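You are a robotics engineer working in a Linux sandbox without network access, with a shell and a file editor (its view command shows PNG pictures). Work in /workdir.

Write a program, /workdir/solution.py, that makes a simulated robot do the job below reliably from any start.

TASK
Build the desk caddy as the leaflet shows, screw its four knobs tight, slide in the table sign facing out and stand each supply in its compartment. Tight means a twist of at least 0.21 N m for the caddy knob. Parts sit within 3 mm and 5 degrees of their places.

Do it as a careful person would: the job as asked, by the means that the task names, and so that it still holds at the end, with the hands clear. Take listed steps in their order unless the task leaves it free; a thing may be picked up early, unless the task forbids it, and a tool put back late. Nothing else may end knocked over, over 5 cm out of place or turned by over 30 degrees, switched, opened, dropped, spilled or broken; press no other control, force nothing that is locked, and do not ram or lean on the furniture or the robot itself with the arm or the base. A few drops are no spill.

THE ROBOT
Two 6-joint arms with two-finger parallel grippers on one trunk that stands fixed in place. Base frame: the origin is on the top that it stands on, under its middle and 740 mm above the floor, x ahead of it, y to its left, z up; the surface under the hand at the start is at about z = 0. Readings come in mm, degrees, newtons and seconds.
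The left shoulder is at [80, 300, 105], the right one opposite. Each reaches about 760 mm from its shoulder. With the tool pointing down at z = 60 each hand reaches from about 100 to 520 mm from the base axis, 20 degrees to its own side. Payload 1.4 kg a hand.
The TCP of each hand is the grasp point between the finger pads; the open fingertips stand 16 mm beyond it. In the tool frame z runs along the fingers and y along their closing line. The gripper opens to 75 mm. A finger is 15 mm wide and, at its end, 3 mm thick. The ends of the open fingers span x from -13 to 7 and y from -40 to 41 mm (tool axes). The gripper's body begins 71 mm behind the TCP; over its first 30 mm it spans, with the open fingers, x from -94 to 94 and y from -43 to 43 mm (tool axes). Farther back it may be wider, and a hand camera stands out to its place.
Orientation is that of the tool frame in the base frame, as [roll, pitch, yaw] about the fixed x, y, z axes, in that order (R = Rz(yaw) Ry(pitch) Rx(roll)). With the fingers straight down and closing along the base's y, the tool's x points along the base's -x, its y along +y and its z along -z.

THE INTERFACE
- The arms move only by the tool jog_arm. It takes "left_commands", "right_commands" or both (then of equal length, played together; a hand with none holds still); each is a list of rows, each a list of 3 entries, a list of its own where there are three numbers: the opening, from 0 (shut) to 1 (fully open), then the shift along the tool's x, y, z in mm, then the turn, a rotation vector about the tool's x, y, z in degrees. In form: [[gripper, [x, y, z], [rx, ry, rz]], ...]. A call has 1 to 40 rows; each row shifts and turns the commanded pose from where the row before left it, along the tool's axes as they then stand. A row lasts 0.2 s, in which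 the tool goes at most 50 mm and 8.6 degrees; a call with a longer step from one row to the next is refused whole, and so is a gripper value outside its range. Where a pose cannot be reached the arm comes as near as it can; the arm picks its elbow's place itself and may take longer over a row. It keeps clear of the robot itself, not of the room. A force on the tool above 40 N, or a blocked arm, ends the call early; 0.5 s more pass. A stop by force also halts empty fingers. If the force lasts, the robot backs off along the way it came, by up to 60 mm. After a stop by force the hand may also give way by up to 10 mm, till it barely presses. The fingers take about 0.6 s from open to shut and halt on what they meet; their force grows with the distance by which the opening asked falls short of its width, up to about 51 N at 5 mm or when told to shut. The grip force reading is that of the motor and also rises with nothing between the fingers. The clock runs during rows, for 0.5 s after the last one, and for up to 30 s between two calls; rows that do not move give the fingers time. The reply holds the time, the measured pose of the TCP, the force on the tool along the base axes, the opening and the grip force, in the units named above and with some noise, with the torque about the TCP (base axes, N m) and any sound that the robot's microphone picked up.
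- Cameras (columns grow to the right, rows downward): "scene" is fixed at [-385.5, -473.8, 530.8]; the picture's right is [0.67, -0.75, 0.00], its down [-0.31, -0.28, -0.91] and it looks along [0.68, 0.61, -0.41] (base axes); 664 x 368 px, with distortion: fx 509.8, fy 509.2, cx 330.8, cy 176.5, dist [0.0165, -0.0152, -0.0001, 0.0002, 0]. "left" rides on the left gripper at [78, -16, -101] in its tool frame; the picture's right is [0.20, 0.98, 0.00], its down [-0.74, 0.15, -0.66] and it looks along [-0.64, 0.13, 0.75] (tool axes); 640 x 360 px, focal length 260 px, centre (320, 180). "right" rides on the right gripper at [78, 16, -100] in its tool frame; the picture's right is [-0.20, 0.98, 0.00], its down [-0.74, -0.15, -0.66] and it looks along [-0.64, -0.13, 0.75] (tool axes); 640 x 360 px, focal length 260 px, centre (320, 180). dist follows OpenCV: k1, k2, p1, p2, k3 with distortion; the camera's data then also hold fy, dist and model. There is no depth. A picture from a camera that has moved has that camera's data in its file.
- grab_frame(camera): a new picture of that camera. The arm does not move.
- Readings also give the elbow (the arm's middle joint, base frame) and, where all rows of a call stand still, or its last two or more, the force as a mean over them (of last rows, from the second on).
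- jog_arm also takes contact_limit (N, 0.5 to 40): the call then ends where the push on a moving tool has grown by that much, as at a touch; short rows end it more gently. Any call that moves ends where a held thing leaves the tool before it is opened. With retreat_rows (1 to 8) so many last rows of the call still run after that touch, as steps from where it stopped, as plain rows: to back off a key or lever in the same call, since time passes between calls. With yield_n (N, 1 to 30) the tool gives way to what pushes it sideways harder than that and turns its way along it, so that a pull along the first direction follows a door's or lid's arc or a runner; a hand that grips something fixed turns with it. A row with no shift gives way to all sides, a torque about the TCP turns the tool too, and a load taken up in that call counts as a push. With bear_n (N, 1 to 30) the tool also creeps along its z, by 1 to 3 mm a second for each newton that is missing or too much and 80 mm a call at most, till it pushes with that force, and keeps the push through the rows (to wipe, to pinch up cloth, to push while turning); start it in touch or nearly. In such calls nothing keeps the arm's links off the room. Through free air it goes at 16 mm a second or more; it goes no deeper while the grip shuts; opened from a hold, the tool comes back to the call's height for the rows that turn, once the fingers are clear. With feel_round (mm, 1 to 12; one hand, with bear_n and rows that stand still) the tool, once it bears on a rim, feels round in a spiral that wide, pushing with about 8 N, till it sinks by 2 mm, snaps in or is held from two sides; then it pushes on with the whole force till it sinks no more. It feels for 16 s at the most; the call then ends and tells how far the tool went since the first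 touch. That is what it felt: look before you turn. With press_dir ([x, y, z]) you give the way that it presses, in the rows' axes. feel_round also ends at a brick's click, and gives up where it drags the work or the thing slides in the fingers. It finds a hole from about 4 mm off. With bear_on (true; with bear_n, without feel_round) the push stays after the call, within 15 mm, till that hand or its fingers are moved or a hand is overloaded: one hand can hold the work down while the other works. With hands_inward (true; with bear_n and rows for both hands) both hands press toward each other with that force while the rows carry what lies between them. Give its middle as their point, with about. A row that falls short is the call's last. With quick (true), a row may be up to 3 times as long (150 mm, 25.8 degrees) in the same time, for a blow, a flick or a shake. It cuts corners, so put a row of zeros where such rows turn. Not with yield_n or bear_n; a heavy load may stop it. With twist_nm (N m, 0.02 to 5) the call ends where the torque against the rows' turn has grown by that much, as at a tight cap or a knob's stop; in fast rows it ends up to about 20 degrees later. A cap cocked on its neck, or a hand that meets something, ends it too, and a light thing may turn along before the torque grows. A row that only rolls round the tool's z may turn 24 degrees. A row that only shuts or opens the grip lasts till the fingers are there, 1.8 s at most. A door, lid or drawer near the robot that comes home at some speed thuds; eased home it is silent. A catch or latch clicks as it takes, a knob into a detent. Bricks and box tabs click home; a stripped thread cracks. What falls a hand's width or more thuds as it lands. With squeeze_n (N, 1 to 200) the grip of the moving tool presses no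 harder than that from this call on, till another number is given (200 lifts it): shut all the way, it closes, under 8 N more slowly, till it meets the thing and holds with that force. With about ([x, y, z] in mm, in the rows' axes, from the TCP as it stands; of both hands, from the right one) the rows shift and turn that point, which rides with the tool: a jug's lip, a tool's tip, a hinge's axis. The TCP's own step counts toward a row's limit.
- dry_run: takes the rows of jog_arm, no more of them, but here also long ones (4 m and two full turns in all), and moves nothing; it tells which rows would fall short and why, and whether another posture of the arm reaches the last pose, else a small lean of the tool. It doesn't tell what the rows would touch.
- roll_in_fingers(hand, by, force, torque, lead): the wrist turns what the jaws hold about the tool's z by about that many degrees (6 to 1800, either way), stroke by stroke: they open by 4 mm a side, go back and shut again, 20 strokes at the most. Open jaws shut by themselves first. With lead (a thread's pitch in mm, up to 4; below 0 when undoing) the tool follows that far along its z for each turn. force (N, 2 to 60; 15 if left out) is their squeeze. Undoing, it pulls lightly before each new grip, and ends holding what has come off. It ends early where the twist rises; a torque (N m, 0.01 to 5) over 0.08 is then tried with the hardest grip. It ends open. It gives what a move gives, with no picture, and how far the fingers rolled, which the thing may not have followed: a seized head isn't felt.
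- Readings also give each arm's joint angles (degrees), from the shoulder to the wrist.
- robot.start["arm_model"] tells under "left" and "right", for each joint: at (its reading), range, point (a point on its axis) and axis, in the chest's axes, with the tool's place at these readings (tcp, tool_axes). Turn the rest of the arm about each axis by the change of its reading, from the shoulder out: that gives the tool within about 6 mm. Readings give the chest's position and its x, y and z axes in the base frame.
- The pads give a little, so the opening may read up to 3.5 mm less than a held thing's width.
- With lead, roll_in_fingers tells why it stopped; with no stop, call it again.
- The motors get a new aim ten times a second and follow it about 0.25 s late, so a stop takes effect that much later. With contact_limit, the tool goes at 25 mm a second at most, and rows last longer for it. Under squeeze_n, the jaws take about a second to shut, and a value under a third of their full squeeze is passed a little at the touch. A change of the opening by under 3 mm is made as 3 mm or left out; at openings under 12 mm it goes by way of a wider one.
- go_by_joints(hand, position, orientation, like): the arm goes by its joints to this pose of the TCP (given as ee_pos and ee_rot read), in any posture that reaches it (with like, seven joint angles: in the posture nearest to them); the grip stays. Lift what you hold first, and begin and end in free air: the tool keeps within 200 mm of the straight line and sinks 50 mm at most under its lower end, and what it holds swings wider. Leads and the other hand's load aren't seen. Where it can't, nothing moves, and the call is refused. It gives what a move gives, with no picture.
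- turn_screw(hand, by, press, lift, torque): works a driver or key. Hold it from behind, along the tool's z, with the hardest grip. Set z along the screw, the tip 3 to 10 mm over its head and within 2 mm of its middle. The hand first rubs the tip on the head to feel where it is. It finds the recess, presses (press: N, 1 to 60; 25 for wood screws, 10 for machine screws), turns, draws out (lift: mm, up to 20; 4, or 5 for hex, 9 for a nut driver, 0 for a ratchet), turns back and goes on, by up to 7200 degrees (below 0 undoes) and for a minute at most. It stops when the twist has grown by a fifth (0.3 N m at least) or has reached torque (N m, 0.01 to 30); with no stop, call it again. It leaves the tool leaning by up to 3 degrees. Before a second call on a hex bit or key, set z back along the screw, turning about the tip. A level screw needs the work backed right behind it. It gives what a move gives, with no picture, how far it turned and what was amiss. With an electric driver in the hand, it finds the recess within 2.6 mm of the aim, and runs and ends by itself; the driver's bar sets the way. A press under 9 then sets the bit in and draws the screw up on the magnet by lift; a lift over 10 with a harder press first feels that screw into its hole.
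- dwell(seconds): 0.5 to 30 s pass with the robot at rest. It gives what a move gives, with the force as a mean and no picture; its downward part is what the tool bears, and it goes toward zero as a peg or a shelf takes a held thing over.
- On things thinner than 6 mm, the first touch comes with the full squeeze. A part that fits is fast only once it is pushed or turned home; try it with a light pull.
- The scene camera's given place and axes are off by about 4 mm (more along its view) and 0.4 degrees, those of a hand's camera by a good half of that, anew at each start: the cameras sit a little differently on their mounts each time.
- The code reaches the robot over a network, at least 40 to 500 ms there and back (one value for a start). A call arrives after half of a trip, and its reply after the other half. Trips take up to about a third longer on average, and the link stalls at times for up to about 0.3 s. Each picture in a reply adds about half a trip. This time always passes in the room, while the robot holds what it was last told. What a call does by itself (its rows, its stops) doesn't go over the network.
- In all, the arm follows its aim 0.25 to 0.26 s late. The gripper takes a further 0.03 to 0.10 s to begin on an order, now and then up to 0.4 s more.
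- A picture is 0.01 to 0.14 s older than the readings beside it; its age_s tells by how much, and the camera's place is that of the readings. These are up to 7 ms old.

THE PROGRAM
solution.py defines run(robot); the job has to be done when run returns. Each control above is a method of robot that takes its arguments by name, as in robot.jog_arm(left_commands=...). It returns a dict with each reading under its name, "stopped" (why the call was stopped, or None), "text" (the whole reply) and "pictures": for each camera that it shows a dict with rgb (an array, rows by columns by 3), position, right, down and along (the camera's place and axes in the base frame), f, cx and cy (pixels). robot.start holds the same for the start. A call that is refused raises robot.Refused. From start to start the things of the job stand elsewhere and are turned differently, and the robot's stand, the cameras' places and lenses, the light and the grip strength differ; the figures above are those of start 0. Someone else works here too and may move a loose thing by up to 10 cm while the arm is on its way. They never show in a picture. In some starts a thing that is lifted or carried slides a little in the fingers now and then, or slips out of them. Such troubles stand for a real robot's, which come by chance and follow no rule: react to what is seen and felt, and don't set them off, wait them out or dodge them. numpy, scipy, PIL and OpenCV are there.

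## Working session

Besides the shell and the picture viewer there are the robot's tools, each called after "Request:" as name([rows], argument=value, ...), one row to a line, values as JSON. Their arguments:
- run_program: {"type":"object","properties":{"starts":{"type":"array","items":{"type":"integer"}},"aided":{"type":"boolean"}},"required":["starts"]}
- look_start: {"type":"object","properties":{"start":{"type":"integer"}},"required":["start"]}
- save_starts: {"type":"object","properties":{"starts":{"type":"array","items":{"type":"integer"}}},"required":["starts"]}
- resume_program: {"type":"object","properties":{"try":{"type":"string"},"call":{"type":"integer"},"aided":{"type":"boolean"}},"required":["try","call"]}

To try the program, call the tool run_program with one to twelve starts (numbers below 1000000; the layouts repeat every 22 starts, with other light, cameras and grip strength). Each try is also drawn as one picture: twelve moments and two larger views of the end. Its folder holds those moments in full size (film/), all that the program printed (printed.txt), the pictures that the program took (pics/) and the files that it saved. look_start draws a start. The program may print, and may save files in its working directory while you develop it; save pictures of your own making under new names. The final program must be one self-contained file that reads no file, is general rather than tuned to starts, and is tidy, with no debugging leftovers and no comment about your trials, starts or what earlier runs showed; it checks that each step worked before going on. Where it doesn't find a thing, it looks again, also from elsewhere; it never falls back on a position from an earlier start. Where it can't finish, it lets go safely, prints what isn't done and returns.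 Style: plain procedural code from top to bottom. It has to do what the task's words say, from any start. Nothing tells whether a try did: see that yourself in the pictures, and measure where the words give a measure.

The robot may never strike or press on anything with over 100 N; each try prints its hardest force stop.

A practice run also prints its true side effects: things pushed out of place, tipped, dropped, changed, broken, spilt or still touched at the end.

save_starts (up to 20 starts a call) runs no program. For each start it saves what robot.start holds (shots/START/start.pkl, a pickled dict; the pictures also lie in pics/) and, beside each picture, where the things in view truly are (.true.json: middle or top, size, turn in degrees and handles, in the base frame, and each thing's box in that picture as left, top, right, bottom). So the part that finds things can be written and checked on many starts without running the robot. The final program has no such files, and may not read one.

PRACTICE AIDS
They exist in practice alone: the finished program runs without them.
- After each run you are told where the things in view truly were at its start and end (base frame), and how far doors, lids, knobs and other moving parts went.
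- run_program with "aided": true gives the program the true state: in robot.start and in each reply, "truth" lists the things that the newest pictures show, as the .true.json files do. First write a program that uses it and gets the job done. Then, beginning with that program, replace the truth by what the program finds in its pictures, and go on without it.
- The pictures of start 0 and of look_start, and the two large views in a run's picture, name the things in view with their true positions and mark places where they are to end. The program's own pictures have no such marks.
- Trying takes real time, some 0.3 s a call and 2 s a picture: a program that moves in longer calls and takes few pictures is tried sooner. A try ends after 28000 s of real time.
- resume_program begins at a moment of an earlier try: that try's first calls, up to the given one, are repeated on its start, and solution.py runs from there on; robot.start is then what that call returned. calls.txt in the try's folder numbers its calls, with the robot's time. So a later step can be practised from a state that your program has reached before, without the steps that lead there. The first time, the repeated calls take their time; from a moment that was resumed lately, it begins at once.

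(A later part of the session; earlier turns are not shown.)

```bash
cd /workdir && cat src/c_vision.py src/d_motion.py
```

```text
# ---------------------------------------------------------------- pictures

def make_view(picture, camera):
    """A picture with its camera's pose and, for each colour, how much each pixel looks like it."""
    rgb = picture["rgb"].astype(np.float32)
    log = np.log(cv2.GaussianBlur(rgb, (0, 0), 0.8) + 6)
    a, b, light = log[..., 0] - log[..., 1], log[..., 2] - log[..., 1], log.max(2)
    table = (a < -0.06) & (a > -0.26) & (b < 0.0) & (b > -0.24) & (log[..., 1] > 4.3)
    if table.mean() > 0.03:
        a, b, light = a - np.median(a[table]) - 0.13, b - np.median(b[table]) - 0.11, light - np.median(light[table])
    else:
        light = light - 4.95
    like = np.zeros((OTHER + 1,) + a.shape, np.float32)
    like[TABLE] = band(a, -0.3, -0.22, -0.08, -0.03) * band(b, -0.36, -0.26, -0.03, 0.05) * ramp(light, -1.1, -0.8)
    like[WOOD] = band(a, 0.0, 0.07, 0.22, 0.32) * band(b, -0.75, -0.55, -0.2, -0.12) * ramp(light, -1.0, -0.7)
    like[BROWN] = band(a, 0.1, 0.22, 0.5, 0.62) * band(b, -0.95, -0.8, -0.24, -0.15)
    like[RED] = ramp(a, 0.45, 0.65) * ramp(b + 0.6 * a, -0.1, 0.15)
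    like[YELLOW] = band(a, -0.1, 0.0, 0.32, 0.42) * ramp(b, -0.62, -0.85)
    like[GREEN] = ramp(a, -0.25, -0.42) * ramp(b, -0.25, -0.42)
    like[BLUE] = ramp(b, 0.15, 0.35) * ramp(a, 0.02, -0.1)
    like[TEAL] = ramp(a, -0.28, -0.42) * band(b, -0.28, -0.18, 0.1, 0.2)
    like[WHITE] = band(a, -0.08, -0.04, 0.05, 0.09) * band(b, -0.2, -0.14, 0.06, 0.12) * ramp(light, -0.6, -0.35)
    like[ORANGE] = ramp(a, 0.4, 0.52) * ramp(b + 0.6 * a, -0.15, -0.35)
    like[PURPLE] = ramp(a, 0.08, 0.2) * ramp(b, 0.2, 0.35)
    like[BLACK] = band(a, -0.16, -0.09, 0.1, 0.18) * band(b, -0.32, -0.22, 0.12, 0.2) * ramp(light, -0.45, -0.75)
    return dict(rgb=rgb, like=like, blurred={}, camera=camera, focal=picture["f"],
                centre=np.array([picture["cx"], picture["cy"]]) - 0.5)


def project(view, points):
    local = apply(inv(view["camera"]), points)
    return view["focal"] * local[..., :2] / np.maximum(local[..., 2:], 1) + view["centre"]


def rays(view, pixels):
    flat = (pixels - view["centre"]) / view["focal"]
    return np.concatenate([flat, np.ones(pixels.shape[:-1] + (1,))], -1) @ view["camera"][:3, :3].T


def inside(view, pixels, border=3):
    height, width = view["rgb"].shape[:2]
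    return ((pixels > border) & (pixels < np.array([width, height]) - 1 - border)).all(-1)


def sample(image, pixels):
    pixels = pixels.astype(np.float32)
    return cv2.remap(image, pixels[..., 0], pixels[..., 1], cv2.INTER_LINEAR, borderMode=cv2.BORDER_REPLICATE)


def blurred(view, colour, blur):
    if (colour, blur) not in view["blurred"]:
        view["blurred"][colour, blur] = cv2.GaussianBlur(view["like"][colour], (0, 0), blur)
    return view["blurred"][colour, blur]


# ---------------------------------------------------------------- fitting shapes to pictures

def cast(bodies, eye, directions):
    """The nearest hit along each ray: how far along, on which body, and its colour."""
    count = len(directions)
    far, who, colour = np.full(count, 1e9), np.full(count, -1), np.full(count, -1)
    for n, body in enumerate(bodies):
        model, start = body["model"], apply(inv(body["pose"]), eye)
        d = directions @ body["pose"][:3, :3]
        d = np.where(np.abs(d) < 1e-9, 1e-9, d)
        enter = np.full((count, len(model["low"])), -1e9)
        leave = -enter
        for i in range(3):
            u, v = np.outer(1 / d[:, i], model["low"][:, i] - start[i]), np.outer(1 / d[:, i], model["high"][:, i] - start[i])
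            enter, leave = np.maximum(enter, np.minimum(u, v)), np.minimum(leave, np.maximum(u, v))
        round_ones = model["cylinders"]
        to_axis, flat = round_ones[:, :2] - start[:2], (d[:, :2] ** 2).sum(1)[:, None]
        middle = d[:, :2] @ to_axis.T / flat
        half = np.sqrt(np.maximum(middle ** 2 - ((to_axis ** 2).sum(1) - (round_ones[:, 2] - 0.03) ** 2) / flat, 0))
        u, v = np.outer(1 / d[:, Z], round_ones[:, 3] - start[Z]), np.outer(1 / d[:, Z], round_ones[:, 4] - start[Z])
        enter = np.c_[enter, np.maximum(middle - half, np.minimum(u, v))]
        leave = np.c_[leave, np.minimum(middle + half, np.maximum(u, v))]
        for planes in model["hulls"]:
            rate = d @ planes[:, :3].T + 1e-12
            at = -(planes[:, :3] @ start + planes[:, 3]) / rate
            enter = np.c_[enter, np.where(rate < 0, at, -1e9).max(1)]
            leave = np.c_[leave, np.where(rate > 0, at, 1e9).min(1)]
        hits = np.where((enter < leave) & (enter > 0), enter, 1e9)
        first, nearest = hits.argmin(1), hits.min(1)
        nearer = nearest < far
        far[nearer], who[nearer], colour[nearer] = nearest[nearer], n, model["colours"][first[nearer]]
    return far, who, colour


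def visible_edges(view, bodies):
    """Edge points of the first body that can be seen, their normals in the picture and the colours beside them."""
    model, T, eye = bodies[0]["model"], bodies[0]["pose"], view["camera"][:3, 3]
    points, directions = [model["points"]], [model["directions"]]
    for x, y, radius, z0, z1, _ in model["cylinders"]:
        dx, dy = apply(inv(T), eye)[:2] - (x, y)
        if np.hypot(dx, dy) > 1.2 * radius and z1 - z0 >= 2:
            heights = spaced(z0, z1, model["step"])[:, None] * [0, 0, 1]
            for a in np.arctan2(dy, dx) + np.arccos(radius / np.hypot(dx, dy)) * np.array([1, -1]):
                points.append([x + radius * np.cos(a), y + radius * np.sin(a), 0] + heights)
                directions.append(np.tile([0, 0, 1.0], (len(heights), 1)))
    points, directions = np.vstack(points), np.vstack(directions)
    world = apply(T, points)
    seen = inside(view, project(view, world)) & ((world - eye) @ view["camera"][:3, Z] > 20)
    seen[seen] = cast(bodies, eye, world[seen] - eye)[0] > 0.997
    points, pixels = points[seen], project(view, world[seen])
    along = project(view, apply(T, points + 0.1 * directions[seen])) - pixels
    normals = along[:, ::-1] * [-1, 1] / (np.linalg.norm(along, axis=1)[:, None] + 1e-9)
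    sides = np.array([cast(bodies, eye, rays(view, pixels + s * normals))[2] for s in (-1.2, 1.2)]).T
    return dict(points=points, normals=normals, sides=sides)


def match_by_colour(view, pixels, edges, reach):
    """For each edge point, where along its normal the expected colours change, and how clearly."""
    steps, sides = np.arange(-reach - 3, reach + 3.01), edges["sides"]
    lines = pixels[:, None] + steps[:, None] * edges["normals"][:, None]
    profile, used = np.zeros(lines.shape[:2]), np.zeros(len(pixels))
    for colour in set(np.unique(sides)) - {-1, OTHER}:
        for side, sign in ((0, 1), (1, -1)):
            chosen = (sides[:, side] == colour) & (sides[:, 1 - side] != colour)
            if chosen.any():
                profile[chosen] += sign * sample(view["like"][colour], lines[chosen])
                used[chosen] += 1
    mean = (profile[:, :-2] + profile[:, 1:-1] + profile[:, 2:]) / 3
    change, steps = (mean[:, :-3] - mean[:, 3:]) / np.maximum(used, 1)[:, None], (steps[5:] + steps[:-5]) / 2
    best = (change * np.exp(-0.5 * (steps / (1.3 * reach)) ** 2)).argmax(1)
    return steps[best], ramp(change[np.arange(len(best)), best], 0.35, 0.7)


def match_by_contrast(view, pixels, edges, reach):
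    """For each edge point, where along its normal the nearest clear edge lies, to a fraction of a pixel."""
    steps, normals = np.arange(-reach - 1.5, reach + 1.51, 0.5), edges["normals"]
    lines = pixels[:, None] + steps[:, None] * normals[:, None]
    profile = sum(sample(view["rgb"], lines + k * (normals[:, ::-1] * [1, -1])[:, None]) for k in (-1, 0, 1)) / 3
    change, steps = np.linalg.norm(profile[:, 3:] - profile[:, :-3], axis=2), (steps[3:] + steps[:-3]) / 2
    peaks = (change[:, 1:-1] >= change[:, 2:]) & (change[:, 1:-1] > change[:, :-2])
    best = (peaks * change[:, 1:-1] * np.exp(-0.5 * (steps[1:-1] / (0.7 * reach)) ** 2)).argmax(1)
    rows = np.arange(len(best))
    before, top, after = (change[rows, best + k] for k in range(3))
    at = steps[best + 1] + 0.25 * (before - after) / np.minimum(before - 2 * top + after, -1e-6)
    return np.clip(at, -reach, reach), peaks[rows, best] * ramp(top, 6, 30)


ROUGH_TO_FINE = [(match_by_colour, 9), (match_by_colour, 5), (match_by_colour, 3),
                 (match_by_contrast, 2.5), (match_by_contrast, 1.5), (match_by_contrast, 1.5)]


def fit(view, bodies, leeway, expected=None, stages=ROUGH_TO_FINE):
    """Moves the first body till its edges lie on those in the picture; returns the share that does.

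    leeway tells how far the body may be from the expected pose, along and about its own axes.
    """
    body, pull, share = bodies[0], np.diag(1.0 / np.square(leeway)), 0.0
    expected = body["pose"] if expected is None else expected
    for match, reach in stages:
        edges = visible_edges(view, bodies)
        points, normals = edges["points"], edges["normals"]
        if len(points) < 8:
            return 0.0
        pixels = project(view, apply(body["pose"], points))
        shift, clarity = match(view, pixels, edges, reach)
        goal = pixels + shift[:, None] * normals
        for cut in (2.0, 1.0, 0.6, 0.6):
            T = inv(view["camera"]) @ body["pose"]
            local = apply(T, points)
            misfit = ((goal - view["focal"] * local[:, :2] / local[:, 2:] - view["centre"]) * normals).sum(1)
            slope = np.c_[normals, -(normals * local[:, :2]).sum(1) / local[:, 2]] * view["focal"] / local[:, 2:] @ T[:3, :3]
            slope = np.c_[slope, np.radians(np.cross(points, slope))]
            weight = clarity * np.maximum(0, 1 - (misfit / (cut * reach)) ** 2) ** 2 / (0.4 * reach) ** 2
            step = np.linalg.solve(slope.T @ (slope * weight[:, None]) + pull,
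                                   slope.T @ (weight * misfit) - pull @ offset(expected, body["pose"]))
            body["pose"] = nudge(body["pose"], step)
        outline = edges["sides"][:, 0] != edges["sides"][:, 1]
        share = ((clarity > 0.2) & (np.abs(misfit) < 0.8))[outline].sum() / max(outline.sum(), 8)
    return share


def outline_scores(view, bodies, poses, blur=3):
    """For each of these poses of the first body, how well the colours change across its outline."""
    edges = visible_edges(view, bodies)
    chosen = np.flatnonzero(edges["sides"][:, 0] != edges["sides"][:, 1])
    chosen = chosen[::1 + len(chosen) // 150]
    scores = np.zeros(len(poses))
    if len(chosen) < 8:
        return scores
    pixels = project(view, apply(poses, edges["points"][chosen]))
    normals, sides = edges["normals"][chosen], edges["sides"][chosen]
    for colour in set(np.unique(sides)) - {OTHER}:
        image = blurred(view, max(colour, TABLE), blur)
        for side, sign in ((0, -1), (1, 1)):
            k = sides[:, side] == colour
            if k.any():
                across = sign * blur * normals[k]
                scores += (sample(image, pixels[:, k] + across) - sample(image, pixels[:, k] - across)).sum(1)
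    return scores / len(chosen)


def shifted(T, span, step, turns=(0,)):
    """Poses on a level grid round T, each with these turns."""
    grid = np.arange(-span, span + 1e-6, step)
    shifts = pose(np.array([(x, y, 0) for x in grid for y in grid]))
    return (shifts[:, None] @ T @ pose(R=spin(Z, np.array(turns, float)))).reshape(-1, 4, 4)


def colour_share(view, bodies):
    """How much the visible part of the first body has the colours that it should have."""
    pixels = project(view, apply(bodies[0]["pose"], bodies[0]["model"]["points"]))
    (u0, v0), (u1, v1) = pixels.min(0), pixels.max(0)
    grid = np.stack(np.meshgrid(np.linspace(u0, u1, 30), np.linspace(v0, v1, 30)), -1).reshape(-1, 2)
    grid = grid[inside(view, grid)]
    _, who, colour = cast(bodies, view["camera"][:3, 3], rays(view, grid))
    mine = (who == 0) & (colour != OTHER)
    columns, rows = grid[mine].round().astype(int).T
    return view["like"][colour[mine], rows, columns].sum() / max(mine.sum(), 20)


# ---------------------------------------------------------------- where the hands really are

def read_pose(reading, hand):
    return pose(reading[hand + "_ee_pos"], Rotation.from_euler("xyz", reading[hand + "_ee_rot"], degrees=True).as_matrix())


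def motor_joints(job, hand):
    return joints_for(hand, read_pose(job["reading"], hand))


def true_pose(job, hand, q=None):
    """The fingers' real pose at these motor readings, or at the present ones."""
    error = job["error"][hand]
    return pose(error[6:]) @ tool_at(hand, (motor_joints(job, hand) if q is None else q) + error[:6])


def joints_to_reach(job, hand, T):
    """The motor readings at which the fingers really have the pose T."""
    error = job["error"][hand]
    return joints_for(hand, pose(-error[6:]) @ T) - error[:6]


def other(hand):
    return "left" if hand == "right" else "right"


# ---------------------------------------------------------------- keeping clear

FINGER_BALLS = np.array([(3, 1.5, 13, 3), (-4, 1.5, 7, 3), (4, 2.5, 2, 4), (-11, 2, 0, 4), (2, 3, -12, 6), (-19, 2, -12, 6),
                         (0, 6, -28, 9), (-28, 4, -28, 8), (0, 10, -47, 13), (-36, 6, -50, 12), (2, 13, -60, 14)])
BODY_BALLS = np.array([(x, y, -90, 24) for x in (-70, -38, -4) for y in (-20, 20)] + [(-44, 0, -125, 45), (40, 0, -112, 16)])
MAST_BALLS = np.array([(0, 0, 5, 52), (0, 0, 55, 38)] + [(-0.34 * (z - 60), 0, z, 28) for z in range(90, 620, 30)])
LEAFLET_SLOPE, LEAFLET_HEIGHT, SIDE_STEP = 0.4, 290, 10


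def arm_balls(job, hand, q, width):
    """Centres and radii of balls that cover the hand, and of balls that cover the arm's links."""
    error = job["error"][hand]
    joints, T = arm_chain(hand, q + error[:6])
    fingers = [FINGER_BALLS * [1, s, 1, 1] + [0, s * width / 2, 0, 0] for s in (1, -1)]
    local = np.vstack(fingers + [BODY_BALLS, [[*job["mount"][hand][:3, 3], 22]]])
    links = [a + (b - a) * k / count for a, b, count in zip(joints, joints[1:], (5, 5, 1)) for k in range(1, count + 1)]
    return (apply(T, local[:, :3]) + error[6:], local[:, 3]), (np.stack(links, -2) + error[6:], np.full(len(links), 44.0))


def gap_to_thing(thing, centres, radii):
    model, local = thing["model"], apply(inv(thing["pose"]), centres)[..., None, :]
    beyond = np.maximum(model["low"] - local, local - model["high"])
    round_ones = model["cylinders"]
    beside = np.linalg.norm(local[..., :2] - round_ones[:, :2], axis=-1) - round_ones[:, 2]
    over = np.maximum(round_ones[:, 3] - local[..., Z], local[..., Z] - round_ones[:, 4])
    gaps = [np.linalg.norm(np.maximum(d, 0), axis=-1) + np.minimum(d.max(-1), 0) for d in (beyond, np.stack([beside, over], -1))]
    return (np.concatenate(gaps, -1).min(-1) - radii).min(-1)


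def gap_to_balls(centres, radii, other_centres, other_radii):
    distance = np.linalg.norm(centres[..., :, None, :] - other_centres[..., None, :, :], axis=-1)
    return (distance - radii[:, None] - other_radii).min((-1, -2))


def gap_to_room(job, centres, radii):
    """Clearance from the leaflets that lean at the far side of the table and from the walls."""
    x, y, z = np.moveaxis(centres, -1, 0)
    far_edge, (right, left) = job["far edge"], job["side edges"]
    front = far_edge[np.clip((y / SIDE_STEP).astype(int) + len(far_edge) // 2, 0, len(far_edge) - 1)]
    leaflet = np.maximum((front + LEAFLET_SLOPE * z - x) / np.hypot(1, LEAFLET_SLOPE), z - LEAFLET_HEIGHT)
    return (np.minimum.reduce([leaflet, job["back wall"] - x, left - y, y - right]) - radii).min(-1)


def clearance(job, hand, q, width, load=None, ignore=()):
    """For each row of q, the least gap from the arm and its load, (model, grip), to anything else."""
    (centres, radii), (links, link_radii) = arm_balls(job, hand, q, width)
    gaps = [(centres[..., Z] - radii).min(-1) * 4]
    if load:
        carried = apply(true_pose(job, hand, q) @ load[1], load[0]["points"][::3])
        centres, radii = np.concatenate([centres, carried], -2), np.r_[radii, np.zeros(carried.shape[-2])]
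    column = np.array([arm_root(h) + [0, 0, z] for h in SIDE for z in (-80, -40, 0)])
    gaps.append(gap_to_balls(centres, radii, column, np.full(len(column), 55.0)))
    gaps.append(gap_to_balls(centres, radii, links[..., :4, :], link_radii[:4]))
    centres, radii = np.concatenate([centres, links], -2), np.r_[radii, link_radii]
    gaps += [gap_to_room(job, centres, radii), gap_to_balls(centres, radii, MAST_BALLS[:, :3], MAST_BALLS[:, 3])]
    for their_centres, their_radii in arm_balls(job, other(hand), motor_joints(job, other(hand)), 75):
        gaps.append(gap_to_balls(centres, radii, their_centres[::2], their_radii[::2] + 20))
    for thing in standing_things(job):
        near = (np.linalg.norm(centres - thing["pose"][:3, 3], axis=-1) - radii).min(0) < 190
        if near.any() and not any(thing is t for t in ignore):
            gaps.append(gap_to_thing(thing, centres[:, near], radii[near]))
    return np.nan_to_num(np.min(gaps, 0), nan=-999)


def standing_things(job):
    """What stands on the table by itself; parts that are built in belong to the caddy's shape."""
    return [t for t in job["things"] if t["state"] == "loose"]


def load_of(job, hand):
    thing = job["held"][hand]
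    return thing and (thing["model"], thing["grip"])


# ---------------------------------------------------------------- moving

def take_reading(job, hand, reading, resync):
    job["reading"] = reading
    now = motor_joints(job, hand)
    job["aim"][hand] = now if resync or reading["stopped"] else np.clip(job["aim"][hand], now - 2.5, now + 2.5)
    return reading


def drive(job, hand, path, rest=1, **options):
    """Leads the motors' aim through these joint angles, one row each, and lets the arm come to rest."""
    poses = tool_at(hand, np.vstack([job["aim"][hand], *path]))
    opening = float(np.clip(job["opening"][hand] / 75, 0, 1))
    rows = [[opening, step[:3].tolist(), step[3:].tolist()] for step in map(offset, poses[:-1], poses[1:])]
    rows += [[opening, [0, 0, 0], [0, 0, 0]]] * rest
    for first in range(0, len(rows), 40):
        reading = job["robot"].jog_arm(**{hand + "_commands": rows[first:first + 40]}, **options)
        if reading["stopped"]:
            break
    job["aim"][hand] = path[-1] if len(path) else job["aim"][hand]
    return take_reading(job, hand, reading, "bear_n" in options or "yield_n" in options)


def joint_path(hand, start, end, mm=42, degrees=7.5):
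    """Joint angles from start to end, in even steps no longer than given."""
    fine = tool_at(hand, np.linspace(start, end, 13))
    steps = offset(fine[:-1], fine[1:]) * 12
    count = max(np.linalg.norm(steps[:, :3], axis=1).max() / mm, np.linalg.norm(steps[:, 3:], axis=1).max() / degrees)
    return np.linspace(start, end, int(count) + 2)[1:]


def straight_path(job, hand, start, end, mm=30, degrees=6):
    """Motor angles that lead the fingers straight from one real pose to another."""
    step = offset(start, end)
    count = int(max(np.linalg.norm(step[:3]) / mm, np.linalg.norm(step[3:]) / degrees)) + 1
    return joints_to_reach(job, hand, between(start, end, count))


def move_straight(job, hand, goal, mm=30, degrees=6, **options):
    path = straight_path(job, hand, true_pose(job, hand, job["aim"][hand]), goal, mm, degrees)
    if joint_room(path).min() < 0.2:
        raise RuntimeError("a pose is out of reach")
    return drive(job, hand, path, **options)


def lifted(hand, q, height, inward):
    """A posture with the wrist higher and nearer to the arm's root; the hand tilts outward as far as it has to."""
    T = tool_at(hand, q)
    wrist = apply(T, WRIST_IN_TOOL)
    out = (wrist - arm_root(hand)) * [1, 1, 0]
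    reach = np.linalg.norm(out)
    goal = wrist + [0, 0, height] - out / reach * min(inward, reach - 170)
    for tilt in range(0, 70, 5):
        R = Rotation.from_rotvec(np.cross(out / reach, [0, 0, 1]) * tilt, degrees=True).as_matrix() @ T[:3, :3]
        higher = joints_for(hand, pose(goal - R @ WRIST_IN_TOOL, R))
        if joint_room(higher) > min(1.0, joint_room(q)):
            return higher
    return q


def free_way(job, hand, start, end, room=22):
    """A path between two postures that keeps clear of everything, or None."""
    width, load = max(job["opening"][hand], job["reading"][hand + "_gripper_width"]), load_of(job, hand)
    at_ends = clearance(job, hand, np.array([start, end]), width, load)
    for height, inward in ((0, 0), (40, 0), (80, 0), (130, 0), (80, 100), (180, 60), (130, 200), (220, 300)):
        stops = [start, lifted(hand, start, height, inward), lifted(hand, end, height, inward), end] if height else [start, end]
        fine = np.vstack([joint_path(hand, a, b, 15, 5) for a, b in zip(stops, stops[1:])])
        places = tool_at(hand, fine)[:, :3, 3]
        from_ends = np.linalg.norm(places[:, None] - tool_at(hand, np.array([start, end]))[:, :3, 3], axis=2)
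        needed = np.minimum(room, (at_ends - 2 + 0.1 * from_ends).min(1))
        if (clearance(job, hand, fine, width, load) >= needed).all():
            return np.vstack([joint_path(hand, a, b) for a, b in zip(stops, stops[1:])])
    return None


def travel(job, hand, q):
    """Takes the arm through free air to this posture."""
    path = free_way(job, hand, job["aim"][hand], q)
    if path is None:
        raise RuntimeError("there is no free way")
    if drive(job, hand, path)["stopped"]:
        raise RuntimeError("the arm met something on its way")


def set_opening(job, hand, width, **options):
    job["opening"][hand] = width
    return drive(job, hand, [], **options)[hand + "_gripper_width"]


def park(job, hand):
    travel(job, hand, np.array([-15, -35, 85, 80, 90, 0.0]))


def approach(job, hand, goal, lags, back):
    """Backs off and comes to the goal with every joint turning the same way each time.

    The joints' friction then leaves much the same lag behind the aim; lags collects it for the next time.
    """
    lag = np.mean(lags[-3:], 0) if lags else np.zeros(6)
    q = joints_to_reach(job, hand, goal)
    away = joints_to_reach(job, hand, pose(back) @ goal) + 1.2 * np.array([1, 0, 0, 0, -1, 1])
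    if not min(joint_room(q + lag), joint_room(away + lag)) > 0.2:
        raise RuntimeError("a pose is out of reach")
    path = [joint_path(hand, job["aim"][hand], away + lag, 25, 5), [away + lag], joint_path(hand, away + lag, q + lag, 3, 1)]
    drive(job, hand, np.vstack(path))
    lags.append(job["aim"][hand] - motor_joints(job, hand))


def carry_on(job, hand, shift, mm=8, **options):
    """Moves the aim straight on by this shift in the room's axes."""
    start = true_pose(job, hand, job["aim"][hand])
    return move_straight(job, hand, pose(shift) @ start, mm, **options)
```

```bash
cd /workdir && cat src/e_looking.py src/h_skills.py src/z_main.py
```

```text
# ---------------------------------------------------------------- looking with the hand cameras

ON_TABLE = [30, 30, 2, 0.6, 0.6, 20]
IN_FINGERS = [1, 1, 0.2, 0.5, 0.2, 0.5]


def look(job, hand):
    view = make_view(job["robot"].grab_frame(camera=hand)["pictures"][hand], None)
    view.update(hand=hand, joints=motor_joints(job, hand), fingers=finger_model(job["reading"][hand + "_gripper_width"]))
    place_camera(job, view)
    if job["held"][hand]:
        job["held"][hand]["pose"] = view["tool"] @ job["held"][hand]["grip"]
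    return view


def place_camera(job, view):
    view["tool"] = true_pose(job, view["hand"], view["joints"])
    view["camera"] = view["tool"] @ job["mount"][view["hand"]]


def scene(job, view, thing):
    """The thing, followed by all that may hide it in this view or lie behind it."""
    around = standing_things(job) + [t for t in [job["held"][view["hand"]]] if t]
    near = [t for t in around if t is not thing and np.linalg.norm((t["pose"] - thing["pose"])[:2, 3]) < 170]
    return [thing, dict(model=view["fingers"], pose=view["tool"])] + near


def measure_mount(job, views):
    """Finds where the camera really sits on its hand from the outline of the open fingers."""
    hand, found = views[0]["hand"], []
    for view in views:
        fingers = dict(model=view["fingers"], pose=view["tool"])
        share = fit(view, [fingers], [2.5, 2.5, 2.5, 0.25, 0.25, 0.25], stages=[(match_by_colour, 16)] + ROUGH_TO_FINE)
        found.append((share, inv(fingers["pose"]) @ view["camera"]))
    job["mount"][hand] = max(found, key=lambda f: f[0])[1]


def viewpoints(job, hand, target, distance, slant=(0, 50), room=35):
    """Free postures from which the camera sees the target past the fingers, from this far and this slant."""
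    low, high = zip(distance, slant, (0, 360), (0, 360), (14, 22), (-25, 25))
    away, slant, bearing, roll, up, aside = job["random"].uniform(low, high, (5000, 6)).T
    sight = spin(Z, bearing) @ spin(Y, 180 - slant)
    camera = pose(target - away[:, None] * sight[..., Z], sight @ spin(Z, roll) @ spin(Y, aside) @ spin(X, -up))
    q = joints_to_reach(job, hand, camera @ inv(job["mount"][hand]))
    q = q[(joint_room(q) > 6) & (np.abs(q[:, 4] - 90) < 55) & (q[:, 3] > -30)][:200]
    if len(q):
        lowest = arm_balls(job, hand, q, 75)[0][0][..., Z].min(1)
        q = q[(clearance(job, hand, q, 75, load_of(job, hand)) > room) & (lowest > job["safe height"])]
    return q


def nearest_posture(job, hand, postures):
    return postures[np.argmin(np.abs((postures - job["aim"][hand]) * [1.3, 1, 1, 1, 1, 0.8]).sum(1))]


# ---------------------------------------------------------------- calibration

def solve_errors(job, sightings):
    """Joint errors and shifts of both arms, and the base's place, that explain all sightings of the base."""
    base = job["caddy"]
    usual = np.tile([3, 3, 3, 3, 3, 3, 4, 4, 4.0], 2)

    def misfit(x):
        errors = dict(job, error=dict(left=x[:9], right=x[9:18]))
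        found = np.array([true_pose(errors, hand, q) @ seen for hand, q, seen, _ in sightings])
        noise = np.array([s[3] for s in sightings])[:, None] * [0.7, 0.7, 0.7, 0.25, 0.25, 0.2]
        return np.r_[(offset(upright(x[18], x[19], 0, x[20]), found) / noise).ravel(), x[:18] / usual]

    start = np.r_[job["error"]["left"], job["error"]["right"], base["pose"][:2, 3], yaw_of(base["pose"])]
    x = least_squares(misfit, start, loss="soft_l1", f_scale=2).x
    job["error"] = dict(left=x[:9], right=x[9:18])
    base["pose"] = upright(x[18], x[19], 0, x[20])


def most_telling(job, hand, postures, done):
    """The posture whose picture adds most to what is known about the arm's errors."""
    def slopes(q):
        def base_seen(error):
            return inv(true_pose(dict(error={hand: error}), hand, q)) @ job["caddy"]["pose"]
        return np.stack([offset(base_seen(np.zeros(9)), base_seen(e)) for e in np.eye(9)], -1) / np.c_[[1, 1, 1, 0.3, 0.3, 0.3]]

    known = np.eye(9) / 9 + sum((s.T @ s for s in map(slopes, done)), np.zeros((9, 9)))
    new = slopes(postures)
    gain = np.linalg.slogdet(known + np.swapaxes(new, 1, 2) @ new)[1]
    return postures[np.argmax(gain - 0.004 * np.abs(postures - job["aim"][hand]).sum(1))]


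def calibrate(job, hand, sightings, views):
    """Looks at the base from several postures to learn how the real hand differs from its readings."""
    base, done = job["caddy"], []
    middle = base["pose"][:3, 3] + [0, 0, 15]
    for distance in (330, 430, 600):
        postures = viewpoints(job, hand, middle, (220, distance), (0, distance / 15 + 30))
        if len(postures) > 40:
            break
    for _ in range(14):
        if len(done) == 8 or len(postures) == 0:
            break
        q = most_telling(job, hand, postures, done) if done else nearest_posture(job, hand, postures)
        postures = postures[(postures != q).any(1)]
        if free_way(job, hand, job["aim"][hand], q) is None:
            continue
        travel(job, hand, q)
        view, seen = look(job, hand), dict(base)
        bodies = [seen, dict(model=view["fingers"], pose=view["tool"])]
        for span, step, turns, blur in ((72, 6, range(-12, 13, 4), 5), (9, 3, (-3, 0, 3), 3)):
            poses = shifted(seen["pose"], span, step, turns)
            seen["pose"] = poses[outline_scores(view, bodies, poses, blur).argmax()]
        share = fit(view, bodies, [30, 30, 20, 5, 5, 10], stages=[(match_by_colour, 14)] * 2 + ROUGH_TO_FINE)
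        views.append(view)
        note("calibrate", hand, share, offset(base["pose"], seen["pose"]))
        if share > 0.45:
            away = np.linalg.norm(view["camera"][:3, 3] - middle)
            sightings.append((hand, view["joints"], inv(view["tool"]) @ seen["pose"], max(1, (away / 280) ** 2)))
            done.append(view["joints"])
            solve_errors(job, sightings)
    return len(done) >= 4


# ---------------------------------------------------------------- finding one thing again

def groove_signs(view, bodies):
    """For each side of a post, evidence for (above zero) or against a groove, from its top and its face."""
    eye, solid = view["camera"][:3, 3], dict(model=SOLID_POST, pose=bodies[0]["pose"])
    signs = np.zeros(4)
    for k, side in enumerate(solid["pose"] @ pose(R=spin(Z, 90.0 * np.arange(4)))):
        spots = [(8.5, 66)] * 2
        if apply(inv(side), eye)[X] - 12 > 0.6 * abs(apply(inv(side), eye)[Y]):
            spots += [(12, z) for z in (25, 35, 45, 55)]
        points = apply(side, np.array([(x, y, z) for x, z in spots for y in (0, -7.5, 7.5)]))
        pixels = project(view, points)
        seen = (inside(view, pixels) & (cast([solid] + bodies[1:], eye, points - eye)[0] > 0.99)).reshape(-1, 3).all(1)
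        colours = np.log(sample(view["rgb"], pixels[None])[0] + 6).reshape(-1, 3, 3)
        contrast = np.linalg.norm(colours[:, :1] - colours[:, 1:], axis=2).min(1)
        signs[k] = (np.minimum(contrast, 0.5) - 0.17)[seen].sum()
    return signs * min(1.0, 200 / np.linalg.norm(eye - solid["pose"][:3, 3])) ** 2


def locate(job, view, thing, span=6):
    """Fits a standing thing to this view within span of where it was; tells whether it is there."""
    seen = dict(thing)
    bodies = [seen] + scene(job, view, thing)[1:]
    round_one = len(thing["model"]["low"]) == 0
    turns = [0] if round_one else range(-45, 45, 9) if thing["model"] is POST else (-6, -3, 0, 3, 6)
    for reach, step, angles, blur in ((span, 4, turns, 4), (4, 1.5, [0] if round_one else (-3, 0, 3), 2))[span < 10:]:
        poses = shifted(seen["pose"], reach, step, angles)
        seen["pose"] = poses[outline_scores(view, bodies, poses, blur).argmax()]
    level = upright(*seen["pose"][:2, 3], thing["height"], yaw_of(seen["pose"]))
    share = fit(view, bodies, ON_TABLE, level, ROUGH_TO_FINE[1:])
    if thing["model"] is POST:
        unmoved = (np.abs(offset(thing["pose"], seen["pose"])) < 12).all()
        signs = groove_signs(view, bodies) + unmoved * thing.get("grooves", 0)
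        quarter = np.argmax(signs + np.roll(signs, -1))
        seen["grooves"] = np.roll(signs, -quarter)
        note("grooves", quarter, seen["grooves"])
        if quarter:
            seen["pose"], level = seen["pose"] @ upright(0, 0, 0, 90 * quarter), level @ upright(0, 0, 0, 90 * quarter)
            share = fit(view, bodies, ON_TABLE, level, ROUGH_TO_FINE[2:])
    colours = colour_share(view, bodies)
    note("locate", thing["name"], share, colours, offset(thing["pose"], seen["pose"]))
    if share < 0.4 or colours < 0.3:
        return False
    thing.update(seen)
    return True


def locate_in_hand(job, view, thing):
    """Fits the held thing to this view; tells whether it is in the fingers."""
    seen = dict(thing)
    bodies = [seen] + scene(job, view, thing)[1:]
    tool = view["tool"]
    leeway = np.abs(thing["grip"][:3, :3].T) @ np.reshape(IN_FINGERS, (2, 3)).T
    share = fit(view, bodies, leeway.T.ravel(), tool @ thing["first grip"], ROUGH_TO_FINE[1:])
    colours = colour_share(view, bodies)
    note("in hand", thing["name"], share, colours, offset(inv(thing["grip"]), inv(seen["pose"]) @ tool))
    if share < 0.4 or colours < 0.3:
        return False
    thing.update(pose=seen["pose"], grip=inv(tool) @ seen["pose"])
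    return True


# ---------------------------------------------------------------- picking up

def grasp_at(point, yaw=0, tilt=0):
    """The tool's pose in a thing's frame, with the middle of the pads at this point."""
    return pose(point, spin(Z, yaw) @ spin(Y, -tilt) @ DOWN) @ pose([2, 0, 0])


def pick(job, hand, thing, grasp, width):
    """Takes a standing thing with this grasp; width is the opening on the way in."""
    job["opening"][hand] = width
    travel(job, hand, joints_to_reach(job, hand, thing["pose"] @ grasp @ pose([0, 0, -70])))
    if not locate(job, look(job, hand), thing, 30):
        return False
    lags, way_in = [], (thing["pose"] @ grasp)[:3, Z]
    for _ in range(4):
        approach(job, hand, thing["pose"] @ grasp @ pose([0, 0, -22]), lags, -12 * way_in)
        view = look(job, hand)
        if not locate(job, view, thing):
            return False
        miss = offset(thing["pose"] @ grasp @ pose([0, 0, -22]), view["tool"])
        note("pick miss", miss, lags[-1])
        if (np.abs(miss) < [2, 1.6, 5, 1.5, 1.5, 1.5]).all():
            break
    carry_on(job, hand, (22 - miss[Z]) * way_in)
    view = look(job, hand)
    locate(job, view, thing)
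    note("at grasp", offset(thing["pose"] @ grasp, view["tool"]))
    held_width = set_opening(job, hand, 0, rest=4)
    note("width", held_width)
    step = offset(thing["pose"] @ grasp, view["tool"]) * [1, 0, 1, 0, 1, 0]
    thing.update(state="held", grip=inv(nudge(grasp, step)))
    thing["first grip"], job["held"][hand] = thing["grip"], thing
    carry_on(job, hand, [0, 0, 35])
    return locate_in_hand(job, look(job, hand), thing)


# ---------------------------------------------------------------- putting parts in

def line_up(job, hand, seat, height, tolerance=0.6):
    """Brings the held part to this height over its seat in the caddy, guided by the camera."""
    thing, caddy, lags = job["held"][hand], job["caddy"], []
    for _ in range(6):
        approach(job, hand, caddy["pose"] @ raised(seat, height) @ inv(thing["grip"]), lags, [0, 0, 10])
        view = look(job, hand)
        if not (locate(job, view, caddy) and locate_in_hand(job, view, thing)):
            return False
        miss = offset(caddy["pose"] @ raised(seat, height), thing["pose"])
        note("line up miss", miss, lags[-1])
        if (np.abs(miss) < [tolerance, tolerance, 2, 0.8, 0.8, 0.5]).all():
            break
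    return True


def build_in(job, thing, seat):
    thing.update(state="built", seat=seat)
    built = [(t["model"], t["seat"]) for t in job["things"] if t["state"] == "built"]
    job["caddy"]["model"] = joined([(BASE, np.eye(4))] + built)


def new_job(robot):
    job = dict(robot=robot, reading=robot.start, things=[], random=np.random.default_rng(0),
               error={hand: np.zeros(9) for hand in SIDE}, held=dict.fromkeys(SIDE), aim={}, opening={}, mount={})
    job.update({"far edge": np.full(301, 410.0), "back wall": 600, "side edges": (-570, 570), "safe height": 175})
    for hand in SIDE:
        picture = robot.start["pictures"][hand]
        axes = Rotation.from_matrix(np.array([picture["right"], picture["down"], picture["along"]]).T).as_matrix()
        job["mount"][hand] = inv(read_pose(robot.start, hand)) @ pose(picture["position"], axes)
        job["aim"][hand] = motor_joints(job, hand)
        job["opening"][hand] = 75
    return job
```

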